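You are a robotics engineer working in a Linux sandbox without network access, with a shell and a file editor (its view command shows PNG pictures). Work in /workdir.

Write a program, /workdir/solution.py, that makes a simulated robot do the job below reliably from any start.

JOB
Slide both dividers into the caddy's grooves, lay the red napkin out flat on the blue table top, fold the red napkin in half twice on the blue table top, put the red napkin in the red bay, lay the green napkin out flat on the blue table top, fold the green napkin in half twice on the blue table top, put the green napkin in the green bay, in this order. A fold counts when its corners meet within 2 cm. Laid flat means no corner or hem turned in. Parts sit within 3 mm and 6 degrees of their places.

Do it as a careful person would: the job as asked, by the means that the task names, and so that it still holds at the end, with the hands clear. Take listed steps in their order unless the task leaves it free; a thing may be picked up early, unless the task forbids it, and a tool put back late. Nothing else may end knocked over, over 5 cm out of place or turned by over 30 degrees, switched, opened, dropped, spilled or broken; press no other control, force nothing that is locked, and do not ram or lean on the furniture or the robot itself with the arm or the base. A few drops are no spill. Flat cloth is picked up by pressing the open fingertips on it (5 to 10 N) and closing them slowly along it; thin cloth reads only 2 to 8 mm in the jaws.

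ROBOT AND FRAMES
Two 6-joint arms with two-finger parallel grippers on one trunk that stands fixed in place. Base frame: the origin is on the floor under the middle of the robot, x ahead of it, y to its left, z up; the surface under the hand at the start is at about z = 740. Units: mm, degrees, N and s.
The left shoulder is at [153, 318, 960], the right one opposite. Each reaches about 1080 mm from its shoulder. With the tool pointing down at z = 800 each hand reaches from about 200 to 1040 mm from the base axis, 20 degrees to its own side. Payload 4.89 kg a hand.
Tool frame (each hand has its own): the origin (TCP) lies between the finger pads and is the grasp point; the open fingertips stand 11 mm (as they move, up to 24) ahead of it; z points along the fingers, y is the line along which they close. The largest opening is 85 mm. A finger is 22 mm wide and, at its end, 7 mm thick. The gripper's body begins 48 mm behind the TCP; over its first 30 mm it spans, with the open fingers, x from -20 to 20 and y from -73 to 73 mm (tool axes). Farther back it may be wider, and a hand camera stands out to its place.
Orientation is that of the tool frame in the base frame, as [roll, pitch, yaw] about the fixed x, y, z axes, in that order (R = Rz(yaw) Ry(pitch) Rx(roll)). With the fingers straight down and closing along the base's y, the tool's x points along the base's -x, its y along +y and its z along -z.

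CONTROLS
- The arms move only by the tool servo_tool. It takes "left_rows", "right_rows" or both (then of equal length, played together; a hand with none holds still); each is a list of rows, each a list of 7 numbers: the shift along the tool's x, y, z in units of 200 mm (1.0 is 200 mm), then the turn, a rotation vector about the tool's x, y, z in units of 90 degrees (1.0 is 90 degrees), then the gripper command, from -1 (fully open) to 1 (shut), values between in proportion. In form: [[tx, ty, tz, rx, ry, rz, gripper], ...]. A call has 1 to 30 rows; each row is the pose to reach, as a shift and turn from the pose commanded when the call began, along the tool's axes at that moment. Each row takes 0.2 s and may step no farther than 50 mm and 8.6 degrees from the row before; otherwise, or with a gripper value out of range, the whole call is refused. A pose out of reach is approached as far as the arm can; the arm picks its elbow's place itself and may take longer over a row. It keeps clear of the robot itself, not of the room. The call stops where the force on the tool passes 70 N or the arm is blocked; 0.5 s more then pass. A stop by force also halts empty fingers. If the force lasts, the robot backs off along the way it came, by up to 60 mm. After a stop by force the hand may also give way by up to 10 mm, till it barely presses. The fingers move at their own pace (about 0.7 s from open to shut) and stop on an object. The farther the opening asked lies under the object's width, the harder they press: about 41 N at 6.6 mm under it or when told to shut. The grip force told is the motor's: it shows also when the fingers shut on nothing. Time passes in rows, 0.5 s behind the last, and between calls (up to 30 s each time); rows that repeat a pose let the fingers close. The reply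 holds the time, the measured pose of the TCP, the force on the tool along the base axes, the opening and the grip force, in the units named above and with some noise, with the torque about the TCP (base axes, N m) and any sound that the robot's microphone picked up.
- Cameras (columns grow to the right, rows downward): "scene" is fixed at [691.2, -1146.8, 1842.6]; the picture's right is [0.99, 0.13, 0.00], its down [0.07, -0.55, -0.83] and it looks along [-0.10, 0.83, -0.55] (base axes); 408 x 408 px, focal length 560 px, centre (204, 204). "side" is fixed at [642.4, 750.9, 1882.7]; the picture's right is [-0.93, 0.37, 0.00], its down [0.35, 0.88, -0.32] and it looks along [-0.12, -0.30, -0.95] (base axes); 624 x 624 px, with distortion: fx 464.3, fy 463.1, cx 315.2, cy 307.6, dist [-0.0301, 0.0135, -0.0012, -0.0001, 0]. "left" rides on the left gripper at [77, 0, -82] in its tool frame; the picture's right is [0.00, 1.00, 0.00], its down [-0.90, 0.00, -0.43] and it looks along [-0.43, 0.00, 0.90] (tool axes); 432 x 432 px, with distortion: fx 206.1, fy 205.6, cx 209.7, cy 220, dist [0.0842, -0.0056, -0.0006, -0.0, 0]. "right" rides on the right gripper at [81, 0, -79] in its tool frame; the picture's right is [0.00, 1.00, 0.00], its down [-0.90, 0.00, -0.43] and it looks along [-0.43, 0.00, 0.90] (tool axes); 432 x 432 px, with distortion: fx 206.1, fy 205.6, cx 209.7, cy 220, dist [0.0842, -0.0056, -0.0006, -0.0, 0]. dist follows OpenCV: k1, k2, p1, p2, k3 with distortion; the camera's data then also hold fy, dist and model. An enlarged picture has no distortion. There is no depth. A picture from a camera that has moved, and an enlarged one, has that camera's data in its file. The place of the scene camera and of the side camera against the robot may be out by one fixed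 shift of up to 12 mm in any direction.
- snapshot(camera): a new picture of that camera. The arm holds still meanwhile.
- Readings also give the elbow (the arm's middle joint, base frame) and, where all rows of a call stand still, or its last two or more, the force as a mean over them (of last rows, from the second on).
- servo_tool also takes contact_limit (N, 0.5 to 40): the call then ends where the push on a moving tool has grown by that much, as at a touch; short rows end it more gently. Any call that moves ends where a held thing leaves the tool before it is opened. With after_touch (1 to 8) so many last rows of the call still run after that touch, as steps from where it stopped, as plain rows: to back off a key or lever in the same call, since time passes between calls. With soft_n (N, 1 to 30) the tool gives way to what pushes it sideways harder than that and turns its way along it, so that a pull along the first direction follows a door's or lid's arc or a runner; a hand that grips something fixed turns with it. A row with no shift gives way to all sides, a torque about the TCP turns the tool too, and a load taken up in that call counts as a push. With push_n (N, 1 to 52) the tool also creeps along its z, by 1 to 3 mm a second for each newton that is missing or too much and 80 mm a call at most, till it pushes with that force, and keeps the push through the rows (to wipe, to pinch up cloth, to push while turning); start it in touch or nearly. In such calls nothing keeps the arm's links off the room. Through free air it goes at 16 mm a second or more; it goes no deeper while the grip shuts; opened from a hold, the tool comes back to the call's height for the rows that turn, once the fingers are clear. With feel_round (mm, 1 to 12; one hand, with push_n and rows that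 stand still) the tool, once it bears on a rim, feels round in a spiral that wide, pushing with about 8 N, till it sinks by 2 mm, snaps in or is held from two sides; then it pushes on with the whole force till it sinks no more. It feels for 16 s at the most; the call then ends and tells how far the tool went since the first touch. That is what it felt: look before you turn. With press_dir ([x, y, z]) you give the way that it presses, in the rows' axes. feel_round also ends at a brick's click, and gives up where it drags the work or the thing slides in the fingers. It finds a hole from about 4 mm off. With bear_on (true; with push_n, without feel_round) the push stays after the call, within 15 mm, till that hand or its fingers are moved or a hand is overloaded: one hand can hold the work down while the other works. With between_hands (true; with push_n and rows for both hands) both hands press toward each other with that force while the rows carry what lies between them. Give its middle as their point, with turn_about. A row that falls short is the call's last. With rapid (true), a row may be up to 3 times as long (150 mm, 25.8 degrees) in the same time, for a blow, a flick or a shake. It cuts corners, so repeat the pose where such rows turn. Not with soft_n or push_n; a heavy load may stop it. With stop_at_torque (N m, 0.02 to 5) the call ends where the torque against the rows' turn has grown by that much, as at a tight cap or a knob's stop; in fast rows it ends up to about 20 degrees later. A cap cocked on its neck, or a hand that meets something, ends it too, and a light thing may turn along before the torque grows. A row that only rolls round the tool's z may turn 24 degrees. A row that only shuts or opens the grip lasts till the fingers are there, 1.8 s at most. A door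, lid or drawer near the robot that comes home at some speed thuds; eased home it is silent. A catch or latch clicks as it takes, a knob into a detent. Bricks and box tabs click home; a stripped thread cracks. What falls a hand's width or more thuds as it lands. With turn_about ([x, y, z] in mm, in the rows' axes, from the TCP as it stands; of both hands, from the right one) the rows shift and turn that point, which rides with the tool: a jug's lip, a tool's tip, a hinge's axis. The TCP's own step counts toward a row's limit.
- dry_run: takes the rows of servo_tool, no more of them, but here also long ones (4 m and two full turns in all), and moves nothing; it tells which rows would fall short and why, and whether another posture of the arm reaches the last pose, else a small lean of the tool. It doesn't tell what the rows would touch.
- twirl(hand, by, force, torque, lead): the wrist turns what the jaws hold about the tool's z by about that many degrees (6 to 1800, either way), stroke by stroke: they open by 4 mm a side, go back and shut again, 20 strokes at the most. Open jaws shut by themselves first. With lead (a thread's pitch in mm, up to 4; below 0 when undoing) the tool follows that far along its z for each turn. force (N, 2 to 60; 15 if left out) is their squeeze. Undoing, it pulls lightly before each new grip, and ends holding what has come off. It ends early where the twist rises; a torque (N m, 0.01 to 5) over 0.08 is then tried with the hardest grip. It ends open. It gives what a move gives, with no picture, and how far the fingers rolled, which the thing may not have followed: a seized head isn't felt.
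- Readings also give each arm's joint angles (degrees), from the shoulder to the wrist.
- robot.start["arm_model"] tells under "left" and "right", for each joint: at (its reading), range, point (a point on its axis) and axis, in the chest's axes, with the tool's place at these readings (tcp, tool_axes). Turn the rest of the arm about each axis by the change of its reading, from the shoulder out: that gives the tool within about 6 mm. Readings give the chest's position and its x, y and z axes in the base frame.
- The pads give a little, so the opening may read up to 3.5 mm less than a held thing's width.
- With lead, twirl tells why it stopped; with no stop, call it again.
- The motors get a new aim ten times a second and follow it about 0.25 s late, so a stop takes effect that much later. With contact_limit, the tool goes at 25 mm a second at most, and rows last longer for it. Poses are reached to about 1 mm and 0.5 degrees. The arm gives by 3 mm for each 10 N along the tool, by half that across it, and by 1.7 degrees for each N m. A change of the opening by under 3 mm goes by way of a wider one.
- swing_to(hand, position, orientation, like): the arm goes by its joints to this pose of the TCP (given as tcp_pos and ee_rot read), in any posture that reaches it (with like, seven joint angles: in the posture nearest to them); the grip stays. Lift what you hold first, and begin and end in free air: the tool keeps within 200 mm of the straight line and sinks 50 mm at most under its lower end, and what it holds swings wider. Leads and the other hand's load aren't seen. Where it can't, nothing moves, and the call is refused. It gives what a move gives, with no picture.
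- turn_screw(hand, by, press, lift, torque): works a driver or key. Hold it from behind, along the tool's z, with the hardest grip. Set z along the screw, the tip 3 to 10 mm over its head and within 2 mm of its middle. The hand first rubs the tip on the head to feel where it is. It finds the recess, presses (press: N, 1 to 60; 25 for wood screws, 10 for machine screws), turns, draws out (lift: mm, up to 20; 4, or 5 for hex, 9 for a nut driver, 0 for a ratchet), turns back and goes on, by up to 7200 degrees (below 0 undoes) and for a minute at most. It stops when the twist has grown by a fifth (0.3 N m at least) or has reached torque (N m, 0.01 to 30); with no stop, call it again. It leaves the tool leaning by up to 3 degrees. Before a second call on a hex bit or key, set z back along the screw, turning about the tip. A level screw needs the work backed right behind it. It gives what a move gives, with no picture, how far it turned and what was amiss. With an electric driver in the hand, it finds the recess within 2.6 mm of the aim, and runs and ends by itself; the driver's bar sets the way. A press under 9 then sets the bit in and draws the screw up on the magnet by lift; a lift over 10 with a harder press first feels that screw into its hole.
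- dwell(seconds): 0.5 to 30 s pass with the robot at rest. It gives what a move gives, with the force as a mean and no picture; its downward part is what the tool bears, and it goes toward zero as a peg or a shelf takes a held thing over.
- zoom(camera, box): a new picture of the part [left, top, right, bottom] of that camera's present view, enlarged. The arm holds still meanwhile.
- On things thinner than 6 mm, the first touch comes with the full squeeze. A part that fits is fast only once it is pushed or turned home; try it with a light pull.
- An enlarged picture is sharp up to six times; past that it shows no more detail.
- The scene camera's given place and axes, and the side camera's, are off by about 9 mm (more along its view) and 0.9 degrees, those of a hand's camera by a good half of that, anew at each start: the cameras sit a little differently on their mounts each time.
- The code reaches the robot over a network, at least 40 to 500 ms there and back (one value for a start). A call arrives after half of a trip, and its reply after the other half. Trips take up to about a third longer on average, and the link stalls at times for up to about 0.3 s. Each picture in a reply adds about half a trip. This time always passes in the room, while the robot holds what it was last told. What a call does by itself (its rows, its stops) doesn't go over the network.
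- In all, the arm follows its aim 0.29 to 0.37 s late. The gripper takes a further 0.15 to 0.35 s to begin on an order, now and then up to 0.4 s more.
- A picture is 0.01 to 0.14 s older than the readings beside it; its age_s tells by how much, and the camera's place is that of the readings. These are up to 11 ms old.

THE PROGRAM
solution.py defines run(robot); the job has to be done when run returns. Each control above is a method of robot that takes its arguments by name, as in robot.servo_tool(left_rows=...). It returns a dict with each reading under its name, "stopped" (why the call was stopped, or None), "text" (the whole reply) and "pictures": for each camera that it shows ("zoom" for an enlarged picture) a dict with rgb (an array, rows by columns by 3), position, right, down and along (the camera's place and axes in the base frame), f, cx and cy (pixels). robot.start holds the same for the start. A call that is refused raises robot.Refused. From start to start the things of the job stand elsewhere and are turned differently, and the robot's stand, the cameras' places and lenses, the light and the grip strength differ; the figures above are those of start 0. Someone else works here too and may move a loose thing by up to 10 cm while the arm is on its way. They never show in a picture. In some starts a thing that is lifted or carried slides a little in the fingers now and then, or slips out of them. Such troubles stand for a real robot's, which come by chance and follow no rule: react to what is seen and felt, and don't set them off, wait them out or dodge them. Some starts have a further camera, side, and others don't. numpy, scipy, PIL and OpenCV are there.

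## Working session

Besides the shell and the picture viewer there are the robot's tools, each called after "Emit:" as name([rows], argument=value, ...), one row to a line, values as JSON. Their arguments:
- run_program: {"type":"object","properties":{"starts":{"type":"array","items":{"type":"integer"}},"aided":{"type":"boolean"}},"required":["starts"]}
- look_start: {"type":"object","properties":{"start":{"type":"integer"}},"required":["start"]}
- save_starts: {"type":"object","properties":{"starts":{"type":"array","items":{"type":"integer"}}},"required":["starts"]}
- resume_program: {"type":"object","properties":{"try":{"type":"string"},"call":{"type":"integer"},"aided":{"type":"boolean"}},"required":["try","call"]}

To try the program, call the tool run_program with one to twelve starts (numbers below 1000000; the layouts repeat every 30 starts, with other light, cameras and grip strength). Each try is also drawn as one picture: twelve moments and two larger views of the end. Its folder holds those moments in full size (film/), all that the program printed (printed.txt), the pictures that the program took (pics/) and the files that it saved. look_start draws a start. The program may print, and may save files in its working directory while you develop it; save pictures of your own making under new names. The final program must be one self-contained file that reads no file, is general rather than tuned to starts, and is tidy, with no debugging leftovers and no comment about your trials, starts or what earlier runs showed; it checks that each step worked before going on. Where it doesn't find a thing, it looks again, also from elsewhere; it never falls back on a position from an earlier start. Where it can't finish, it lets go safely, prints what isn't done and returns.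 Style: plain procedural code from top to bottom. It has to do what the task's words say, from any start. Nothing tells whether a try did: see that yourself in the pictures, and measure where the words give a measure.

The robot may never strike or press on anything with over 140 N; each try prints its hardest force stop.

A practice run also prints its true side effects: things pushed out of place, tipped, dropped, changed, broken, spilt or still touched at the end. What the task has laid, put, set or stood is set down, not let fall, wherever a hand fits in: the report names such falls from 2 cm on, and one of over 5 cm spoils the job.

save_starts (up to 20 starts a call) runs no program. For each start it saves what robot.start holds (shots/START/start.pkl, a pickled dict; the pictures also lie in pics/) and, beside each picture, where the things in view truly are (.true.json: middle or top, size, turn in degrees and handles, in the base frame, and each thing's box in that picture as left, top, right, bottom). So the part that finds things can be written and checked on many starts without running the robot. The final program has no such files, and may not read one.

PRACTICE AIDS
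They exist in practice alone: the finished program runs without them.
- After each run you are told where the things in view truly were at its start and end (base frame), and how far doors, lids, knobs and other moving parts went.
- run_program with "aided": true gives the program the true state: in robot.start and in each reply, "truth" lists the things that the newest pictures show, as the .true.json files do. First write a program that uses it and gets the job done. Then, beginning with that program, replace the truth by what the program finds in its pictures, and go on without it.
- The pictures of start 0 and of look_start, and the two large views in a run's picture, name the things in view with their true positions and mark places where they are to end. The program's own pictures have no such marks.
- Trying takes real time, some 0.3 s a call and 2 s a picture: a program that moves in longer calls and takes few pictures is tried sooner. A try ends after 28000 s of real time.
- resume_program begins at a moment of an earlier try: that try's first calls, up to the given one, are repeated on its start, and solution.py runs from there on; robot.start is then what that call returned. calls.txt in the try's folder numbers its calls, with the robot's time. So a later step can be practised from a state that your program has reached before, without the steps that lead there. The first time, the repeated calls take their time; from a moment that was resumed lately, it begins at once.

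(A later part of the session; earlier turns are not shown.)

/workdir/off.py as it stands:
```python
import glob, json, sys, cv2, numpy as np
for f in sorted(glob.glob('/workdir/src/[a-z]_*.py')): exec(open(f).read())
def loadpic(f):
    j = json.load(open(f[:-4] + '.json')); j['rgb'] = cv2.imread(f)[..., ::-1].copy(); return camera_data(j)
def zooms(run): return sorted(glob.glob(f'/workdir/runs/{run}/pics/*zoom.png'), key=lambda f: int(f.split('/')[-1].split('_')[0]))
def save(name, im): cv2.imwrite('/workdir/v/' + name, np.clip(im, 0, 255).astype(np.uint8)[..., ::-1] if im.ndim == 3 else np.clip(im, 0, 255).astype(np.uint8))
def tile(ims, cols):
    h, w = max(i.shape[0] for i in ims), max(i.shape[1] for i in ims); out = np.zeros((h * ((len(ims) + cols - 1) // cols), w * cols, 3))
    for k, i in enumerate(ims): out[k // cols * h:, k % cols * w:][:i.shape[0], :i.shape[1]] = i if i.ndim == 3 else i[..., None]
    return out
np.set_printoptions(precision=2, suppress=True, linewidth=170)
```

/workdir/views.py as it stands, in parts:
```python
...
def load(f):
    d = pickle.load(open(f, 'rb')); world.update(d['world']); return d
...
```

```bash
cd /workdir; cat src/f_cloth.py src/g_handle.py src/h_napkin.py
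```

```text
# ---------------------------------------------------------------- seeing a napkin

NAPKIN, CHECK = 300, 11.5  # the side of a napkin and of one of its checks


def cloth_view(picture, colour, low, high, step=1.0):
    """A top view of the table with the mask and the outline of one napkin, or None if it is not there."""
    view = top_view(picture, low, high, world['z'] + 1, step)
    view['seen'] &= (view['pixels'][..., 1] < picture['fingers']) & on_table(view['places'], 2)
    view['seen'] &= cv2.remap(caddy_pixels(picture, 3), view['pixels'], None, cv2.INTER_NEAREST) == 0
    tint = felt_colour(view['rgb'], colour) * view['seen']
    dyed = ndimage.binary_opening(tint > 0.2, np.ones((int(4 / step), int(4 / step))))
    if dyed.sum() * step ** 2 < 500:
        return None
    mask = ((warmth(view) > 0.09) | (tint > 0.25)) & (tint > -0.25) & view['seen']
    mask &= ndimage.distance_transform_edt(~dyed) * step < 19
    mask = ndimage.binary_opening(ndimage.binary_fill_holes(ndimage.binary_closing(mask)))
    view['mask'] = mask = largest(mask)
    view['ink'] = -np.log(view['rgb'][..., 1 if colour == 'red' else 0] + 10)
    view['area'] = mask.sum() * step ** 2 / NAPKIN ** 2
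    view['middle'] = view['places'][mask].mean(0)
    border = ndimage.gaussian_filter1d(outline(mask)[:, ::-1] * step + view['origin'], 1 / step, axis=0, mode='wrap')
    run = vec(0, np.cumsum(norm(np.diff(border, axis=0))))
    view['outline'] = np.stack([np.interp(np.arange(0, run[-1]), run, border[:, k]) for k in (0, 1)], 1)
    return view


def look(hand, colour, centre, size, yaw=0):
    """Look at a square of the table from above."""
    height = max(size / 1.1, 240)
    place = vec(centre) + (77 - 0.19 * height) * towards(yaw)
    go(hand, to(z=max(aim[hand][2], world['z'] + 100)), to(place, world['z'] + height - 106, yaw, (0, 0), 85))
    picture = photo(hand, square(centre, size, world['z']))
    return cloth_view(picture, colour, vec(centre) - size * 0.6, vec(centre) + size * 0.6)


def fit_line(points):
    middle = points.mean(0)
    direction = np.linalg.svd(points - middle, full_matrices=False)[2][0]
    return middle, direction * np.sign(direction @ (points[-1] - points[0]))


def match_checks(view, tip, hems):
    """How well the three by three checks at a tip match those at a napkin's corner, and the corner's shade."""
    first, second = np.meshgrid(*[(np.arange(12) + 0.5) / 4] * 2, indexing='ij')
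    matches = []
    for sizes in np.dstack(np.meshgrid(*[CHECK * vec(0.78, 0.89, 1, 1.1)] * 2)).reshape(-1, 2, 1):
        ink = sample(view, view['ink'], tip + np.dstack([first, second]) @ (hems * sizes))
        for odd in ((0, 0), (0, 1), (1, 0), (1, 1)):
            pattern = (first.astype(int) + odd[0]) % 2 + (second.astype(int) + odd[1]) % 2
            matches.append((np.corrcoef(ink.ravel(), pattern.ravel())[0, 1], sum(odd)))
    return max(matches)


def find_corners(view):
    """The napkin's own corners that lie free on the table, the surest first."""
    border = view['outline']
    before, after = np.roll(border, 12, 0) - border, np.roll(border, -12, 0) - border
    sense = np.sign(cross(border, np.roll(border, -1, 0)).sum())
    angles = np.degrees(np.arctan2(cross(after, before) * sense, (before * after).sum(1))) % 360
    corners = []
    for index in np.flatnonzero((angles == ndimage.minimum_filter1d(angles, 15, mode='wrap')) & (angles < 130)):
        fits = []
        for reach in (16, 30):
            (p, one), (q, other) = (fit_line(border[(index + way * np.arange(3, reach)) % len(border)]) for way in (1, -1))
            if abs(cross(one, other)) < 0.75:
                continue
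            tip = p + one * cross(q - p, other) / cross(one, other)
            if norm(tip - border[index]) < 6:
                score, shade = match_checks(view, tip, np.array([one, other]))
                fits.append(dict(tip=tip, inward=heading(one + other), score=score, shade=shade))
        corners += sorted(fits, key=lambda fit: -fit['score'])[:1]
    return sorted((corner for corner in corners if corner['score'] > 0.6), key=lambda corner: -corner['score'])


def fit_box(view, axis):
    """The napkin's outline as a box: its middle, its heading near axis, and its sizes along and across that."""
    axis = wrap(cv2.minAreaRect(view['outline'].astype(np.float32))[2], axis - 45, 90)
    axes = np.array([towards(axis), towards(axis + 90)])
    low, high = np.percentile(view['outline'] @ axes.T, [10, 90], axis=0)
    return (low + high) / 2 @ axes, axis, high - low


def midline(view):
    """The two ends of the line that parts a flat napkin or a strip in half, the one to the box's left first."""
    ends = []
    middle, axis, sizes = view['box']
    along, across = towards(axis), towards(axis + 90)
    ahead, aside = (view['outline'] - middle) @ along, (view['outline'] - middle) @ across
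    for side in (1, -1):
        near = (side * aside > sizes[1] / 2 - 75) & (side * aside < sizes[1] / 2 - 25)
        half = (np.median(ahead[near & (ahead > 0)]) + np.median(ahead[near & (ahead < 0)])) / 2
        ends.append(middle + half * along + np.median(aside[(abs(ahead - half) < 20) & (side * aside > 0)]) * across)
    return ends


# ---------------------------------------------------------------- handling cloth

def spot(point, yaw, slide=(0, 0)):
    """Where a pinch ends. With slide, one finger stays at the point and the other opens that way."""
    return vec(point), yaw, vec(slide)


def finger_path(place, openings, depth):
    point, yaw, slide = place
    return [to(point + slide * opening / 2, world['z'] + 1 - depth - tip_rise(opening), yaw, (0, 0), opening)
            for opening in openings]


def holds_cloth(*hands, least=0.5):
    return all(reading(hand, 'gripper_width') > least for hand in hands)


def pinch(spots, opening, tries=3):
    """Press the open fingertips on the cloth and close them along it. Returns whether every hand has cloth."""
    for height in (70, 20, 20)[:tries]:
        if move({hand: finger_path(place, [opening], -height) + finger_path(place, [opening], -10)
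                 for hand, place in spots.items()}):
            return False
        settle(*spots, within=1.0)
        move({hand: finger_path(place, [opening], 2.5) for hand, place in spots.items()}, step=4.5)
        depth = {hand: 2.5 + np.clip((7 - reading(hand, 'force')[2]) / 2.5, -4, 2) for hand in spots}
        trace('down', {hand: (reading(hand, 'force')[2], round(depth[hand], 1)) for hand in spots})
        openings = np.linspace(opening, 0, int(opening / 5) + 1)
        stopped = move({hand: finger_path(place, openings, depth[hand]) for hand, place in spots.items()})
        trace('shut', {hand: (reading(hand, 'force')[2], reading(hand, 'gripper_width'), reading(hand, 'grip_force')) for hand in spots})
        loose = [hand for hand in spots if stopped or reading(hand, 'grip_force') < 20]
        if loose:
            go_all(loose, to(opening=4), to(opening=0))
            trace('again', {hand: (reading(hand, 'gripper_width'), reading(hand, 'grip_force')) for hand in loose})
        spots = {hand: place for hand, place in spots.items() if not holds_cloth(hand, least=1.0)}
        if not spots:
            return True
        go_all(spots, to(opening=opening), to(by=(0, 0, 20)))
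        opening += 6
    return False


def carry(ways, step):
    """Move hands that hold cloth. Returns whether they got there and still hold it."""
    stopped = move(ways, step=step)
    trace('carried', {hand: (aim[hand][:3].round().tolist(), reading(hand, 'gripper_width')) for hand in ways})
    return not stopped and holds_cloth(*ways)


def abreast(gap, *poses):
    """Ways for both hands side by side. A pose is the middle, the height, the heading from right to left and a lean."""
    return {hand: [to(vec(middle) + side * gap / 2 * towards(axis), world['z'] + height, axis - 90 - 90 * side, lean or (0, 0))
                   for middle, height, axis, *lean in poses] for hand, side in (('left', 1), ('right', -1))}


def smooth_out(slides, opening=48):
    """Undo a pinch: open the fingers on the table, with the inner one still, so that the cloth is spread again."""
    spots = {hand: spot(aim[hand][:2], aim[hand][3], slide) for hand, slide in slides.items()}
    move({hand: finger_path(place, [0], 1.5) for hand, place in spots.items()}, step=3)
    move({hand: finger_path(place, np.repeat(np.arange(6, opening + 1, 6), 2), 2) for hand, place in spots.items()})
    go_all(slides, to(by=(0, 0, 12)), to(by=(0, 0, 60)), step=15)


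def put_down():
    """Lower whatever cloth the hands hold onto the table, let go of it and rise clear."""
    for hand in HANDS:
        if aim[hand][6] < 5 and holds_cloth(hand):
            trace('put down', hand)
            if aim[hand][2] > world['z'] + 60:
                go(hand, to(z=max(aim[hand][2], world['z'] + 200)), to((480, 340), world['z'] + 330, lean=(0, 0)), step=30)
            go(hand, to(z=world['z'] + 18), step=25)
        go(hand, to(opening=40), to(), to(z=max(aim[hand][2], world['z'] + 120)))
    park('right')


# ---------------------------------------------------------------- laying out, folding and stowing

def find_napkin(colour):
    """Find a napkin on the table and look at it closely. Returns the view, or None."""
    for attempt in range(3):
        view = survey(attempt)
        view = view and cloth_view(view['picture'], colour, *world['table'], 2.0)
        if view:
            low, high = view['outline'].min(0), view['outline'].max(0)
            view = look('left', colour, (low + high) / 2, (high - low).max() + 80)
        if view:
            return view
    return None


def corner_spot(hand, corner):
    point = corner['tip'] + 34 * towards(corner['inward'])
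    return spot(point, wrist_yaw(hand, point, corner['inward'] + (90 if hand == 'left' else -90)))


def lay_by_corners():
    """Lift the napkin by the two corners that the hands hold and lay it out on the table."""
    z = world['z']
    gap = V.get('gap', 220)
    if not carry({'left': [to(by=(-25, 0, 120)), to((380, 350 + gap / 2), z + 320, -45)],
                  'right': [to(by=(0, 25, 120)), to((380, 350 - gap / 2), z + 320, 45)]}, 35):
        return False
    if not carry({hand: [to(by=(0, 0, -50)), to(by=(265, 0, -250)), to(by=(35, 0, -14))] for hand in HANDS}, 30):
        return False
    smooth_out({'left': towards(45), 'right': towards(-45)})
    park('right')
    return True


def spread_out(colour, corner):
    """Starting from one free corner, get hold of the opposite one, then of one beside that, and lay the napkin out."""
    z = world['z']
    point = corner['tip'] + 62 * towards(corner['inward'] - 45) + 22 * towards(corner['inward'] + 45)
    if not pinch({'left': spot(point, wrist_yaw('left', point, corner['inward'] + 90))}, 36):
        return False
    if not carry({'left': [to(z=z + 160), to((point[0], 520), z + 400), to((410, 240), z + 390, -45), *[to()] * 4]}, 40):
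        return False
    if not carry({'left': [to((415, 245), z + 345), to((650, 470), z + 40), to((690, 510), z + 6)]}, 35):
        return False
    view = look('right', colour, (500, 270), 330, 45)
    show('kite', view)
    tails = [tail for tail in (find_corners(view) if view else []) if 270 < norm(tail['tip'] - aim['left'][:2]) < 400]
    if not tails or not pinch({'right': corner_spot('right', tails[0])}, 42):
        return False
    if not carry({'left': [to(by=(-25, -25, 100)), to((660, 490), z + 270, 0), to((660, 500))],
                  'right': [to(z=z + 100), to((660, 200), z + 270, 0)]}, 35):
        return False
    if not carry({hand: [to(by=(-5, 0, -50)), to(by=(-195, 0, -180)), to(by=(-60, 0, -36))] for hand in HANDS}, 30):
        return False
    go('left', to(opening=30), to(by=(0, 0, 60)))
    view = look('left', colour, (520, 380), 360)
    show('triangle', view)
    sides = [side for side in (find_corners(view) if view else [])
             if side['tip'][0] > 520 and 210 < norm(side['tip'] - aim['right'][:2]) < 300]
    return bool(sides) and pinch({'left': corner_spot('left', sides[0])}, 42) and lay_by_corners()


def fold_once(view):
    """Pinch the flat napkin up along its middle and lay it over, so that it is doubled."""
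    view['box'] = fit_box(view, 0)
    left, right = midline(view)
    axis = heading(left - right)
    left, right = left - 14 * towards(axis), right + 14 * towards(axis)
    trace('fold 1 at', left, right)
    if not pinch({'left': spot(left, axis - 180), 'right': spot(right, axis)}, 36):
        return False
    gap = norm(left - right)
    if not carry(abreast(gap, ((left + right) / 2, 158, axis), ((595, 345), 158, 90)), 20):
        return False
    if not carry(abreast(gap, ((595, 345), 138, 90), ((555, 345), 118, 90), ((440, 345), 8, 90), ((415, 345), 5, 90)), 15):
        return False
    go_all(HANDS, to(opening=20), to(), to(by=(-6, 0, 3)), to(by=(-25, 0, 2)), to(by=(0, 0, 50)), step=8)
    park('right')
    return True


def fold_again(view):
    """Pinch the doubled napkin up across its middle and draw it over the table's edge, so that it lies in four."""
    view['box'] = fit_box(view, 90)
    left, right = midline(view)
    middle, axis, gap = (left + right) / 2, heading(left - right) % 360, 127
    trace('fold 2 at', left, right)
    move(abreast(gap + 40, (middle, 160, axis)))
    if not pinch({'left': spot(middle + gap / 2 * towards(axis), axis - 180),
                  'right': spot(middle - gap / 2 * towards(axis), axis)}, V.get('w2', 76), tries=1):
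        return False
    if not carry(abreast(gap, (middle, 150, axis)), 20):
        return False
    swing = [(middle + (vec(400, 290) - middle) * part, 150, axis + (90 - axis) * part) for part in np.arange(1, 10) / 9]
    edge = world['table'][0][0]
    if not carry(abreast(gap, *swing, ((edge - 17, 290), 140, 90, -25, 0), ((edge - 17, 290), 20, 90, -25, 0)), 20):
        return False
    if not carry(abreast(gap, ((edge + 11, 290), 13, 90, -25, 0), ((edge + 191, 290), 10, 90, -25, 0)), 15):
        return False
    go_all(HANDS, to(opening=20, by=(0, 0, 3)), to(), to(by=(40, 0, 10)), to(by=(10, 0, 60)), step=8)
    park('right')
    return True


def stow(colour, view):
    """Hook the folded napkin up along its last crease and lay it in its bay."""
    middle, axis, sizes = fit_box(view, 0)
    trace('packet', middle, axis, sizes)
    along, across, gap = towards(axis), towards(axis + 90), 126
    crease = middle + (sizes[0] / 2 - 33) * along
    move(abreast(gap + 30, (crease, 150, axis + 90)))
    if not pinch({'left': spot(crease + gap / 2 * across, axis - 90, along),
                  'right': spot(crease - gap / 2 * across, axis + 90, along)}, 52, tries=1):
        return False
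    if not carry(abreast(gap, (crease - 50 * along, 60, axis + 90), (crease - 100 * along, 160, axis + 90),
                         (crease - 110 * along, 210, axis + 90)), 25):
        return False
    bay, axis = bay_middle(world['caddy'], colour)[:2], wrap(world['caddy'][3], -90, 180)
    way = [(bay + ahead * towards(axis), height, axis + 90)
           for ahead, height in ((-63, 210), (-78, 150), (-63, 125), (-23, 90), (27, 45), (57, 18))]
    if not (carry(abreast(gap, way[0]), 30) and carry(abreast(gap, *way[1:]), 20)):
        return False
    go_all(HANDS, to(opening=14), to(by=(6, 0, 14)), to(by=(0, 0, 25)), to(by=(0, 0, 80)))
    park('right')
    return True
```

```bash
cd /workdir; cat src/c_caddy.py src/d_table.py src/e_divider.py
```

```text
# ---------------------------------------------------------------- the caddy

SIDE = {'red': -1, 'green': 1}
FELT = vec(34.4, 217.7, 95.6)  # from the caddy's middle to a felt's near edge, far edge and side edges
WALL = 39                # height of the walls over the felt
GROOVE = 22.5            # from the caddy's middle to that of a groove


def felt_colour(rgb, colour):
    """About 1 on felt of this colour, about 0 on wood and on the table."""
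    red, green, blue = np.moveaxis(cv2.GaussianBlur(rgb.astype(np.float32), (0, 0), 0.7) + 3, -1, 0)
    tint = (green * green - red * blue) / (green * green + red * blue)
    return (tint - np.median(tint[abs(tint) < 0.2])) * SIDE[colour] * 2


def felt_border(picture, colour, near):
    """Pixels on the border of the felt that lies about the point near."""
    strength = cv2.resize(felt_colour(picture['rgb'], colour), None, fx=3, fy=3, interpolation=cv2.INTER_CUBIC)
    within = np.zeros(strength.shape, np.uint8)
    cv2.fillPoly(within, [cv2.convexHull((project(picture, square(near[:2], 320, near[2])) * 3).astype(np.int32))], 1)
    level = 0.45
    for _ in range(2):
        mask = largest(cv2.morphologyEx((strength > level) * within, cv2.MORPH_OPEN, np.ones((9, 9))))
        if mask.sum() < 5000:
            return np.zeros((0, 2))
        level = np.median(strength[mask]) * 0.5
    border = (outline(mask)[::6] + 0.5) / 3 - 0.5
    return border[((border > 3) & (border < len(picture['rgb']) - 4)).all(1)]


def beyond_edges(points, colour, caddy):
    """How far points lie beyond each of the four edges of a felt; caddy is x, y, z, heading."""
    along, points = towards(caddy[3]) * SIDE[colour], points - caddy[:2]
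    ahead, aside = points @ along, cross(along, points)
    return np.stack([FELT[0] - ahead, ahead - FELT[1], aside - FELT[2], -aside - FELT[2]], -1)


def fit_felts(borders, caddy, free):
    """Fit the caddy to felt borders (picture, colour, pixels), and with free the camera's error too."""
    def beyond(values):
        return [beyond_edges(on_plane(corrected(picture, values[4:]), pixels, values[2]), colour, values)
                for picture, colour, pixels in borders]

    def misfit(changed):
        values[moving] = changed
        return np.vstack(beyond(values))[np.flatnonzero(clear), edge[clear]]

    values = vec(caddy, np.zeros(6))
    moving = [0, 1, 3]
    for scale in (20, 8, 3, 1, 0.4):
        edge = np.vstack(beyond(values)).argmax(1)
        eyes = [np.tile(beyond_edges(picture['position'][:2], colour, values), (len(pixels), 1))
                for picture, colour, pixels in borders]
        clear = (edge == 0) | (np.vstack(eyes)[np.arange(len(edge)), edge] < 0)
        fit = optimize.least_squares(misfit, values[moving], loss='cauchy', f_scale=scale, max_nfev=20)
        values[moving] = fit.x
        if free:
            moving = [0, 1, 3, *range(4, 10)]
    return values, np.median(abs(fit.fun))


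def bay_middle(caddy, colour):
    return vec(caddy[:2] + towards(caddy[3]) * SIDE[colour] * FELT[:2].mean(), caddy[2])


def caddy_shape(caddy, z, margin=0):
    """The corners of the caddy's outside at height z."""
    along, across = towards(caddy[3]) * (FELT[1] + 13 + margin), towards(caddy[3] + 90) * (FELT[2] + 13 + margin)
    return [vec(caddy[:2] + i * along + j * across, z) for i in (-1, 1) for j in (-1, 1)]


def felt_borders(picture, caddy):
    return [(picture, colour, felt_border(picture, colour, bay_middle(caddy, colour))) for colour in SIDE]


def spot_caddy(view):
    """The caddy's rough place from its two felts, or None."""
    middles = []
    for colour in SIDE:
        mask = (felt_colour(view['rgb'], colour) > 0.5) & view['seen']
        mask = largest(ndimage.binary_opening(mask, iterations=int(20 / view['step'])))
        if mask.sum() * view['step'] ** 2 < 8000:
            return None
        middles.append(view['places'][mask].mean(0))
    return vec((middles[0] + middles[1]) / 2, world['z'] + 6, heading(middles[1] - middles[0]))


def calibrate(hand):
    """Measure how the hand's camera sits on its mount, from views of the caddy with the hand turned and leaned."""
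    caddy, side = world['caddy'], -1 if hand == 'left' else 1
    borders = []
    for yaw, lean, shift in ((0, (15, 0), 90), (-90, (0, 0), 60), (0, (0, 0), -100), (90, (0, 15), -120), (90, (0, 0), 110)):
        lean = vec(lean) * (1, side)
        middle = caddy[:2] + shift * towards(wrap(caddy[3], -90, 180)) + 50 * towards(yaw * side)
        place = vec(middle, caddy[2]) + leaning(lean).apply([0, 0, 270])
        go(hand, to(place[:2], place[2], yaw * side, lean, 85))
        borders += felt_borders(photo(hand, square(caddy[:2], 380, caddy[2])), caddy)
    if sum(len(pixels) > 50 for _, _, pixels in borders) < 7:
        return False
    values, misfit = fit_felts(borders, caddy, free=True)
    if misfit > 0.5 or norm(values[4:7]) > 35:
        return False
    world['caddy'] = values[:4]
    world['error', hand] = world['error', hand] + values[4:]
    return True


def measure_caddy(hand):
    """The caddy's place as seen from where the hand is, or None if it is not made out."""
    caddy = world['caddy']
    borders = felt_borders(photo(hand, square(caddy[:2], 330, caddy[2])), caddy)
    if min(len(pixels) for _, _, pixels in borders) < 50:
        return None
    values, misfit = fit_felts(borders, caddy, free=False)
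    return values[:4] if misfit < 0.8 else None


def caddy_shift(caddy):
    return norm(caddy[:2] - world['caddy'][:2]) + 2 * abs(caddy[3] - world['caddy'][3])


def check_caddy():
    """Measure the caddy with the left camera right above its middle. Returns whether it was made out."""
    for height in (190, 240, 300, 190):
        caddy = world['caddy']
        go('left', to(z=max(aim['left'][2], caddy[2] + 150)),
           to(caddy[:2], caddy[2] + height, wrap(caddy[3] - 90, -160, 180), (0, 0), 85))
        caddy = measure_caddy('left')
        if caddy is not None:
            shift, world['caddy'] = caddy_shift(caddy), caddy
            if shift < 8:
                return True
    return False


def caddy_pixels(picture, margin):
    """Where the caddy shows in a picture."""
    mask = np.zeros(picture['rgb'].shape[:2], np.uint8)
    corners = [caddy_shape(world['caddy'], world['z'] + z, margin) for z in (0, 6 + WALL)]
    cv2.fillPoly(mask, [cv2.convexHull(project(picture, np.vstack(corners)).astype(np.int32))], 1)
    return mask


# ---------------------------------------------------------------- the table

AREA = vec(250, -250), vec(1000, 950)  # what is searched in front of the robot


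def warmth(view):
    """About 0 on the blue table, 0.2 on white cloth and 0.4 on wood, whatever the camera's colour cast."""
    red, green, blue = np.moveaxis(cv2.GaussianBlur(view['rgb'], (0, 0), 0.6) + 3, -1, 0)
    warm = (red - blue) / (red + blue) + 0.15 * np.clip((red - 240) / 15, 0, 1)
    lit = view['seen'] & (green > 0.4 * np.median(green[view['seen']])) & (green < 1.35 * blue)
    bluest = np.percentile(warm[lit], 10)
    return warm - np.median(warm[lit & (warm < bluest + 0.08)])


def on_table(places, margin=0):
    return ((places > world['table'][0] + margin) & (places < world['table'][1] - margin)).all(-1)


def park(hand):
    side = 1 if hand == 'left' else -1
    go(hand, to(z=max(aim[hand][2], world['z'] + 260), lean=(0, 0)), to((440, 130 + 480 * side), world['z'] + 320, 0, (0, 0)))


def survey(attempt=0):
    """A top view of the whole table with the left camera. Notes its edges and the caddy, and returns it, or None."""
    if aim['right'][1] > -300:
        park('right')
    place = vec(520, 350) + [(0, 0), (-30, -110), (-30, 110)][attempt % 3]
    go('left', to(z=max(aim['left'][2], world['z'] + 260)), to(place, world['z'] + 480, 0, (0, 0), 85))
    picture = photo('left')
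    view = top_view(picture, *AREA, world['z'], 3.0)
    view['picture'] = picture
    view['bare'] = largest(ndimage.binary_opening((warmth(view) < 0.09) & view['seen'], iterations=2))
    if view['bare'].sum() * view['step'] ** 2 < 100000:
        return None
    world['table'] = np.percentile(view['places'][view['bare']], [0.1, 99.9], axis=0)
    caddy = spot_caddy(view)
    if 'caddy' not in world and caddy is not None:
        world['caddy'] = caddy
    return view


def find_bearings():
    """Measure the table, the caddy and both hand cameras."""
    world['z'] = 740.0
    for attempt in range(3):
        world.pop('caddy', None)
        if survey(attempt) is not None and 'caddy' in world and calibrate('left'):
            park('left')
            done = calibrate('right')
            park('right')
            if done:
                return True
    return False


# ---------------------------------------------------------------- the dividers

LENGTH, THICK, TALL = 198, 10, 52
GRIP_DEPTH = 26  # of the fingertips under a divider's top


def wood_view(picture, low, high, step, lying=False):
    """A top view at the height of a divider's upper face, with how much each place looks like wood on the table."""
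    view = top_view(picture, low, high, world['z'] + (THICK if lying else TALL), step)
    usable = view['seen'] & (cv2.remap(caddy_pixels(picture, 2), view['pixels'], None, cv2.INTER_NEAREST) == 0)
    usable &= on_table(on_plane(picture, view['pixels'], world['z']), 6)
    wood = np.clip((warmth(view) - 0.05) / 0.27, 0, 1) * usable
    return dict(view, wood=wood.astype(np.float32), usable=usable * 1.0, width=TALL if lying else THICK)


def spot_dividers(view, least=0.7):
    """Rough places of the dividers on the table, as x, y, heading."""
    half = int(LENGTH / 2 / view['step']) + 6
    offsets = np.dstack(np.mgrid[-half:half + 1, -half:half + 1]) * view['step']
    headings = np.arange(-180, 0, 2.0)
    scores = []
    for angle in headings:
        beside = abs(offsets @ towards(angle)) < LENGTH / 2
        aside = abs(offsets @ towards(angle + 90)) - view['width'] / 2
        core, flanks = beside & (aside < -1.5), beside & (aside > 17) & (aside < 25)
        kernel = core / core.sum() - 0.4 * flanks / flanks.sum()
        scores.append(cv2.filter2D(view['wood'], -1, kernel.astype(np.float32), borderType=cv2.BORDER_CONSTANT))
    best, turn = np.max(scores, 0), np.argmax(scores, 0)
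    bars = []
    while best.max() > least and len(bars) < 3:
        index = np.unravel_index(np.argmax(best), best.shape)
        bars.append(vec(view['places'][index], wrap(headings[turn[index]], -160, 180)))
        offset = view['places'] - bars[-1][:2]
        best[(abs(cross(towards(bars[-1][2]), offset)) < 25) & (norm(offset) < 120)] = 0
    return bars


def bar_score(view, bar, rim):
    """How well the outline of a divider's upper face at x, y, heading parts wood from table."""
    along, across = towards(bar[2]) * LENGTH / 2, towards(bar[2] + 90) * view['width'] / 2
    steps, score = np.linspace(-1, 1, 41)[:, None], 0
    for out, run in ((along, across * 0.6), (-along, across * 0.6), (across, along * 0.96), (-across, along * 0.96)):
        edge, depths = bar[:2] + out + steps * run, np.linspace(0.2, 1, 4)[:, None, None] * rim * unit(out)
        contrast = sample(view, view['wood'], edge - depths * min(1, 8 / rim)) - sample(view, view['wood'], edge + depths)
        score += (contrast * sample(view, view['usable'], edge + unit(out) * (rim + 2))).mean()
    return score / 4


def aim_at_divider(bar):
    """Hover over a divider and measure it until the hand is right above it. Returns its place and whether it lies."""
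    for _ in range(5):
        go('left', to(bar[:2], world['z'] + 220, bar[2], (0, 0), 85))
        picture = photo('left', square(bar[:2], 250, world['z'] + TALL))
        for lying, least in ((True, 0.8), (False, 0.7)):
            bars = spot_dividers(wood_view(picture, bar[:2] - 150, bar[:2] + 150, 2.0, lying), least)
            bars = [other for other in bars if norm(other[:2] - bar[:2]) < (35 if lying else 130)]
            if bars:
                break
        else:
            return None, False
        found = min(bars, key=lambda other: norm(other[:2] - bar[:2]))
        found[2] = wrap(found[2], bar[2] - 90, 180)
        view = wood_view(picture, found[:2] - 125, found[:2] + 125, 0.5, lying)
        for rim in (12, 5, 2.5):
            simplex = found + np.vstack([np.zeros(3), np.diag([1, 1, 0.4])]) * rim / 2
            found = optimize.minimize(lambda guess: -bar_score(view, guess, rim), found, method='Nelder-Mead',
                                      options=dict(initial_simplex=simplex, xatol=0.03, fatol=1e-4)).x
        if norm(found[:2] - bar[:2]) < 3 and abs(found[2] - bar[2]) < 2:
            return found, lying
        bar = vec(found[:2], wrap(found[2], -160, 180))
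    return None, False


def holds(hand, width):
    return abs(reading(hand, 'gripper_width') - width) < 4


def grasp_divider(bar):
    """Grip the standing divider at its middle and lift it. Returns its middle along the hand's heading, or None."""
    top = world['z'] + TALL
    go('left', to(bar[:2], top + 12, bar[2], opening=32))
    if not go('left', to(z=top - GRIP_DEPTH), step=5, contact_limit=8):
        settle('left', within=0.7)
        go('left', to(opening=0), to(), to())
        offset = (bar[:2] - measured_pose('left')[0][:2]) @ towards(bar[2])
        if holds('left', THICK) and not go('left', to(z=top + TALL + 14 - GRIP_DEPTH), step=25):
            return offset
    let_go('left')
    return None


def let_go(hand):
    """Open a hand round a divider and rise clear."""
    go(hand, to(opening=32), to(), to(), to(z=max(aim[hand][2], world['z'] + 150)))


def set_divider_down(hand, place, yaw):
    """Stand the held divider on the table."""
    go(hand, to(z=max(aim[hand][2], world['z'] + 2 * TALL + 14 - GRIP_DEPTH)), step=15)
    go(hand, to(place, yaw=yaw, lean=(0, 0)), to(z=world['z'] + TALL - GRIP_DEPTH + 25), step=30)
    if holds(hand, THICK):
        go(hand, to(z=world['z'] + TALL - GRIP_DEPTH - 12), step=4, contact_limit=12)
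    let_go(hand)


def stand_up(bar, view):
    """Take a divider that lies on its side, pass it to the right hand and stand it on a free part of the table."""
    room = ndimage.distance_transform_edt(view['bare']) * view['step']
    spot = max((vec(x, y) for x in range(390, 560, 20) for y in (290, 320, 350)),
               key=lambda spot: sample(view, room, spot + np.outer(np.linspace(-100, 100, 9), (0, 1))).min())
    go('left', to(bar[:2] - 45 * towards(bar[2]), world['z'] + 25, bar[2], opening=75))
    settle('left', within=0.7)
    if not go('left', to(z=world['z'] + 1.5 - tip_rise(TALL)), step=5, contact_limit=8):
        go('left', to(opening=0), to(), to())
    if holds('left', TALL):
        go('left', to(z=world['z'] + 90), to((430, 280), world['z'] + 130, 0, (0, -45)), step=25)
    if holds('left', TALL):
        slant = np.sqrt(0.5)
        grip = aim['left'][:3] + (75, 7 * slant, 7 * slant)
        ready = grip + 70 * vec(0, -slant, slant)
        go('right', to(ready[:2] - (0, 120), ready[2] + 100, 180, (0, 45), 40), to(ready[:2], ready[2]))
        if holds('left', TALL) and not go('right', to(grip[:2], grip[2]), step=5, contact_limit=8):
            go('right', to(opening=0), to(), to())
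        if holds('right', THICK):
            go('left', to(opening=80), to(), to(), to(by=(0, 70, 70)), to(by=(0, 150, 60), lean=(0, 0)))
            set_divider_down('right', spot - (0, 30), 90)
        else:
            go('right', to(opening=40), to(), to(ready[:2], ready[2]))
        park('right')
    if holds('left', TALL):
        go('left', to(bar[:2] - 45 * towards(bar[2]), world['z'] + 90, bar[2], (0, 0)), to(z=world['z'] + 25), step=25)
        go('left', to(z=world['z'] - 5), step=4, contact_limit=6)
    go('left', to(opening=80), to(), to(), to(z=max(aim['left'][2], world['z'] + 150)))


def groove(colour):
    """The middle of the groove beside a bay and the hand's heading along it."""
    caddy = world['caddy']
    return vec(caddy[:2] + towards(caddy[3]) * SIDE[colour] * GROOVE, wrap(caddy[3] - 90, -160, 180))


def slide_in(colour, offset):
    """Lower the held divider into a groove, feeling for it. Returns whether it went in."""
    seated = world['caddy'][2] + TALL - GRIP_DEPTH
    place = groove(colour)
    middle = place[:2] - offset * towards(place[2])
    if go('left', to(middle, seated + TALL + 14, place[2]), step=30):
        return False
    caddy = measure_caddy('left')
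    trace('held check', caddy)
    if caddy is not None and caddy_shift(caddy) > 12:
        return False
    go('left', to(z=seated + WALL + 6), step=25)
    settle('left')
    free = vec(reading('left', 'ft_torque')[:2])
    stopped = go('left', to(z=seated + WALL - 7), step=3, contact_limit=4)
    twist = norm(vec(reading('left', 'ft_torque')[:2]) - free)
    trace('probe', bool(stopped), twist, reading('left', 'force'), aim['left'][2] - seated)
    if not holds('left', THICK):
        return False
    if stopped or twist > 0.12:
        spiral = [to(middle + 1.3 * turn * towards(360 * turn)) for turn in np.linspace(0.25, 2, 15)]
        go('left', to(by=(0, 0, -1.5)), *spiral, to(middle))
    go('left', to(z=seated - 6), step=5, contact_limit=6)
    trace('down', aim['left'][2] - seated, reading('left', 'force'), reading('left', 'ft_torque'))
    return holds('left', THICK) and aim['left'][2] < seated + WALL / 2


def divider_sits(colour):
    """Press on the divider's top with the shut fingers; it must stand at the height of one that is home."""
    place, top = groove(colour), world['caddy'][2] + TALL
    home = False
    for shift in (0, 70, -70, 0):
        go('left', to(z=max(aim['left'][2], top + 45)), to(place[:2] + shift * towards(place[2]), top + 45, place[2], opening=0))
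        go('left', to(z=top + (35 if shift else 20)))
        touched = go('left', to(z=top - 6), step=4, contact_limit=14 if shift else 8)
        trace('sits', colour, shift, bool(touched), aim['left'][2] - top)
        home = bool(touched) and not shift and abs(aim['left'][2] - top) < 2.5
        if home or not (touched or shift):
            break
    go('left', to(z=top + 120))
    return home


def fit_divider(colour):
    """Take a divider from the table and slide it into the groove beside a bay."""
    for attempt in range(8):
        view = survey(attempt) if check_caddy() else None
        trace('caddy', world['caddy'])
        bars = spot_dividers(wood_view(view['picture'], *AREA, 3.0)) if view else []
        if not bars:
            continue
        bar, lying = aim_at_divider(min(bars, key=lambda other: other[0]))
        trace('divider', bar, lying)
        if lying:
            stand_up(bar, view)
            continue
        offset = None if bar is None else grasp_divider(bar)
        if offset is None:
            continue
        if not slide_in(colour, offset) and holds('left', THICK):
            set_divider_down('left', bar[:2], bar[2])
            continue
        go('left', to(opening=24), to(), to())
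        if divider_sits(colour):
            return True
    return False
```

```bash
cd /workdir; cat views.py; cat mock.py | head -80; cat /tmp/t.py; ls runs | tail -5; ls runs/034* | head -30; nproc; free -g
```

```text
"""views.py run tag [cols] [half]: top views of the saved VIEW moments with truth corners (cyan) and found ones (yellow)."""
exec(open('/workdir/off.py').read()); import pickle, re
def load(f):
    d = pickle.load(open(f, 'rb')); world.update(d['world']); return d
def files(run, tag): return sorted(glob.glob(f'/workdir/runs/{run}_start*/*_{tag}.pkl'), key=lambda f: (int(re.findall(r'start(\d+)', f)[0]), f))
def draw(f, half=210, px=400):
    d = load(f); c = np.array(d['truth'][0], float) if d['truth'] else np.zeros((0, 3))
    mid = (d['box'][0] + d['box'][1]) / 2 if d['box'] else c[:, :2].mean(0); step = 2 * half / px
    v = cloth_view(d['picture'], d['colour'], mid - half, mid + half)
    if v and 'bay' not in f: mid = (v['outline'].min(0) + v['outline'].max(0)) / 2
    if 'bay' in f: mid = bay_middle(world['caddy'], d['colour'])[:2]
    im = np.ascontiguousarray(np.clip(top_view(d['picture'], mid - half, mid + half, 747 if 'bay' in f else 741, step)['rgb'], 0, 255).astype(np.uint8)[:px, :px])
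    P = lambda p: tuple(int(k) for k in ((p[:2] - mid + half) / step)[::-1])
    for i, p in enumerate(c): cv2.circle(im, P(p), 3, (0, 255, 255), 1); cv2.putText(im, str(i), P(p + (-4, 4, 0)), 0, 0.45, (0, 0, 200), 1)
    for k in (find_corners(v) if v and 'bay' not in f else []): cv2.line(im, P(k['tip']), P(k['tip'] - 12 * towards(k['inward'])), (255, 255, 0), 1); cv2.putText(im, '%d' % (k['score'] * 100), P(k['tip'] - 22 * towards(k['inward']) + (4, -8)), 0, 0.4, (255, 255, 0), 1)
    cv2.putText(im, re.findall(r'start(\d+)', f)[0] + ' ' + f.split('/')[-1][:-4] + (' %.2f' % v['area'] if v else ''), (3, 13), 0, 0.45, (255, 255, 255), 1)
    return im
if __name__ == '__main__':
    a = sys.argv; save('a.png', tile([draw(f, int(a[4]) if len(a) > 4 else 210, int(a[5]) if len(a) > 5 else 400) for t in a[2].split(',') for f in files(a[1], t)], int(a[3]) if len(a) > 3 else 4))
"""Kinematic mock: runs solution.py's motion code with a drawn planar scene; reports row limits and reach."""
import sys, os, pickle, numpy as np, cv2
from scipy.spatial.transform import Rotation as R
sys.path.insert(0, '/workdir'); import kin
class Mock:
    class Refused(Exception): pass
    def __init__(s):
        s.start = pickle.load(open('/workdir/shots/0/start.pkl', 'rb')); s.t = 0; s.pose = {}; s.q = {}; s.w = {}; s.held = 2.0; s.cam = {}; s.polys = []; s.bars = [(576, 360, -58, 0), (692, 323, -92, 0)]; s.ik = True
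        for h in ('left', 'right'):
            s.pose[h] = (np.array(s.start[h+'_tcp_pos'], float), R.from_euler('xyz', s.start[h+'_ee_rot'], degrees=True).as_matrix()); s.q[h] = np.array(s.start[h+'_joint angles']); s.w[h] = 85
            p = s.start['pictures'][h]; P, A = s.pose[h]; s.cam[h] = (A.T@(np.array(p['position'])-P), A.T@np.array([p['right'], p['down'], p['along']]).T)
    def reply(s, stopped=None):
        r = dict(clock=s.t, text='', stopped=stopped, pictures={})
        for h, (P, A) in s.pose.items():
            r.update({h+'_tcp_pos': P.tolist(), h+'_ee_rot': R.from_matrix(A).as_euler('xyz', degrees=True).tolist(), h+'_force': [0, 0, 7], h+'_ft_torque': [0, 0, 0], h+'_gripper_width': max(s.w[h], s.held), h+'_grip_force': 41, h+'_joint angles': s.q[h].tolist()})
        return r
    def dwell(s, seconds): s.t += seconds; return s.reply()
    def servo_tool(s, left_rows=None, right_rows=None, **o):
        for h, rows in (('left', left_rows), ('right', right_rows)):
            if not rows: continue
            assert len(rows) <= 30
            P0, A0 = s.pose[h]; bad = None
            for i, r in enumerate(rows):
                P = P0+A0@np.array(r[:3])*200; A = A0@R.from_rotvec(np.array(r[3:6])*90, degrees=True).as_matrix()
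                assert np.linalg.norm(P-s.pose[h][0]) <= 50 and R.from_matrix(A.T@s.pose[h][1]).magnitude() <= np.radians(8.6), (h, i)
                s.pose[h] = P, A; s.w[h] = (1-r[6])*42.5
                if s.ik and (i % 3 == 0 or i == len(rows)-1):
                    s.q[h], e, pts = kin.ik(h, P, A, s.q[h])
                    if e > 3 or abs(s.q[h][6]) > 168: bad = (h, round(s.t), P.round(), s.q[h].round(), round(e, 1))
            if bad: print('REACH', *bad)
        if left_rows and right_rows: assert len(left_rows) == len(right_rows)
        s.t += 0.2*len(left_rows or right_rows)+0.8
        return s.reply()
    def zoom(s, camera, box):
        P, A = s.pose[camera]; C, B = P+A@s.cam[camera][0], A@s.cam[camera][1]; k = 432/(box[2]-box[0]); f = 206*k; cx, cy = (210-box[0])*k, (220-box[1])*k
        u, v = np.meshgrid(np.arange(432)+.5, np.arange(432)+.5); d = np.dstack([(u-cx)/f, (v-cy)/f, np.ones_like(u)])@B.T
        def at(z): return C[:2]+d[..., :2]*(z-C[2])/d[..., 2:]
        im = np.full((432, 432, 3), (190, 130, 80), np.uint8); p = at(740)
        im[((p > (329, -92)) & (p < (887, 852))).all(-1)] = (110, 140, 165)
        p = at(746)-(589, 45); im[(abs(p) < (230, 108)).all(-1)] = (170, 120, 70)
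        m = (abs(p[..., 0]) > 34.4) & (abs(p) < (217.7, 95.6)).all(-1); im[m & (p[..., 0] < 0)] = (190, 60, 55); im[m & (p[..., 0] > 0)] = (70, 130, 70)
        for x, y, a, lying in s.bars:
            p = (at(750 if lying else 792)-(x, y))@R.from_euler('z', a, degrees=True).as_matrix()[:2, :2]; im[(abs(p) < (99, 26 if lying else 5)).all(-1)] = (215, 170, 115)
        for x, y, a, sx, sy, col in s.polys:
            p = (at(741)-(x, y))@R.from_euler('z', a, degrees=True).as_matrix()[:2, :2]+(sx/2, sy/2); m = ((p > 0) & (p < (sx, sy))).all(-1); n = ((p//11.54) % 2).sum(-1).astype(int)
            im[m] = np.array({'red': [(235, 220, 205), (220, 175, 160), (190, 80, 70)], 'green': [(235, 225, 205), (180, 195, 165), (85, 135, 80)]}[col])[n[m]]
        s.t += 0.5
        return dict(pictures=dict(zoom=dict(rgb=cv2.GaussianBlur(im, (0, 0), .6), position=C, right=B[:, 0], down=B[:, 1], along=B[:, 2], f=f, cx=cx, cy=cy)))
os.chdir('/tmp'); exec(open('/workdir/solution.py').read())
robot = Mock(); begin(robot)
exec(open('/workdir/mock.py').read())
print(find_bearings(), world['caddy'], world['table'], robot.t)
robot.held=10; robot.bars=[(576,360,-58,0),(692,323,-92,0)]
print(check_caddy()); view=survey(); bars=spot_dividers(wood_view(view['picture'],*AREA,3.)); print(bars); bar,l=aim_at_divider(bars[0]); print(bar,l); off=grasp_divider(bar); print(slide_in('red',off), divider_sits('red'))
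robot.bars=[(576,360,-58,1),(692,323,-92,0)]; view=survey(); bars=spot_dividers(wood_view(view['picture'],*AREA,3.)); print(bars); bar,l=aim_at_divider(min(bars,key=lambda b:b[0])); print(bar,l)
_h=holds; holds=lambda h,w: aim[h][6]<1; stand_up(bar,view); holds=_h; print('stood',robot.t)
robot.bars=[]; robot.held=2
for colour,poly in (('red',(490,680,-11,130,170)),('green',(740,660,8,130,170))):
    V['colour']=colour; robot.polys=[poly+(colour,)]
    view=find_napkin(colour); cs=find_corners(view); print(cs[:2]); c=min(cs,key=lambda c:c['tip'].sum())
    _look=look
    def look(hand,colour,centre,size,yaw=0):
        robot.polys=[(555,275,0,120,120,colour)] if hand=='right' else [(540,345,45,110,110,colour)]
        return _look(hand,colour,centre,size,yaw)
    _f=find_corners; find_corners=lambda v: sorted(_f(v),key=lambda c: min(norm(c['tip']-(495,215)),norm(c['tip']-(618,345))))
    print(spread_out(colour,c), robot.t); look=_look; find_corners=_f
    robot.polys=[(562,347,3,300,300,colour)]; view=look('left',colour,(560,350),420); show('flat',view); print(view['area'],fit_box(view,0),fold_once(view), robot.t)
    robot.polys=[(478,347,-2,150,300,colour)]; view=look('left',colour,(490,345),380); print(view['area'],fit_box(view,90),fold_again(view), robot.t)
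    robot.polys=[(476,290,1,150,150,colour)]; view=look('left',colour,(480,290),260); print(view['area'],stow(colour,view), robot.t)
    show('bay', look('left', colour, bay_middle(world['caddy'], colour)[:2], 260)); put_down()
topple
034_start5
034_start6
034_start7
034_start8
034_start9
runs/034_start0:
01_heap.pkl
02_kite.pkl
03_triangle.pkl
04_flat.pkl
05_strip.pkl
06_packet.pkl
calls.txt
film
film.png
log.txt
pics
printed.txt
solution.py

runs/034_start1:
01_heap.pkl
02_kite.pkl
03_heap.pkl
04_kite.pkl
05_flat.pkl
calls.txt
film
film.png
log.txt
pics
printed.txt
solution.py

runs/034_start10:
2
               total        used        free      shared  buff/cache   available
Mem:               3           0           3           0           0           3
Swap:              0           0           0
```

```bash
cd /workdir; python3 views.py 034 flat 4 190 400 && echo ok; python3 - <<'E'
import json,glob
t=json.load(open(glob.glob('/workdir/shots/0/pics/*left*.true.json')[0] if glob.glob('/workdir/shots/0/pics/*left*.true.json') else glob.glob('/workdir/shots/0/**/*.true.json',recursive=True)[0]))
print(json.dumps(t)[:1800])
E
```

```text
ok
{"time_s": 0.0, "things": [{"name": "divider", "centre": [576.0, 360.0, 766.0], "size": [198.0, 10.0, 52.0], "yaw": -58.0, "tilt": 0, "foot_top_z": [740.0, 792.0], "box": [77, 208, 156, 264]}, {"name": "divider", "centre": [692.0, 323.0, 766.0], "size": [198.0, 10.0, 52.0], "yaw": -92.0, "tilt": 0, "foot_top_z": [740.0, 792.0], "box": [61, 268, 155, 288]}, {"name": "red napkin", "centre": [475.0, 701.0, 759.0], "corners": [[434.0, 593.0, 741.0], [565.0, 634.0, 745.0], [567.0, 773.0, 741.0], [393.0, 755.0, 746.0]], "top_z": 801.0, "own_corners": [[462.0, 781.0, 741.0], [390.0, 681.0, 764.0], [434.0, 593.0, 741.0], [567.0, 773.0, 741.0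]], "lies_open": 0.31, "box": [217, 145, 314, 234]}, {"name": "blue table top", "top": [608.0, 380.0, 740.0], "size": [944.0, 558.0], "yaw": -90.0}, {"name": "red bay", "top": [463.0, 45.0, 746.0], "size": [196.0, 192.0], "yaw": -90.0}, {"name": "green napkin", "centre": [695.0, 690.0, 757.0], "corners": [[690.0, 562.0, 741.0], [776.0, 582.0, 744.0], [692.0, 796.0, 759.0], [611.0, 734.0, 741.0]], "top_z": 789.0, "own_corners": [[692.0, 796.0, 759.0], [682.0, 703.0, 741.0], [690.0, 562.0, 741.0], [730.0, 737.0, 741.0]], "lies_open": 0.25, "box": [207, 241, 288, 301]}, {"name": "green bay", "top": [715.0, 45.0, 746.0], "size": [196.0, 192.0], "yaw": -90.0}, {"name": "table caddy", "centre": [589.0, 45.0, 762.0], "size": [216.0, 460.0, 45.0], "yaw": -90.0, "tilt": 0, "foot_top_z": [740.0, 785.0], "box": [-18, 143, 61, 328]}]}
```

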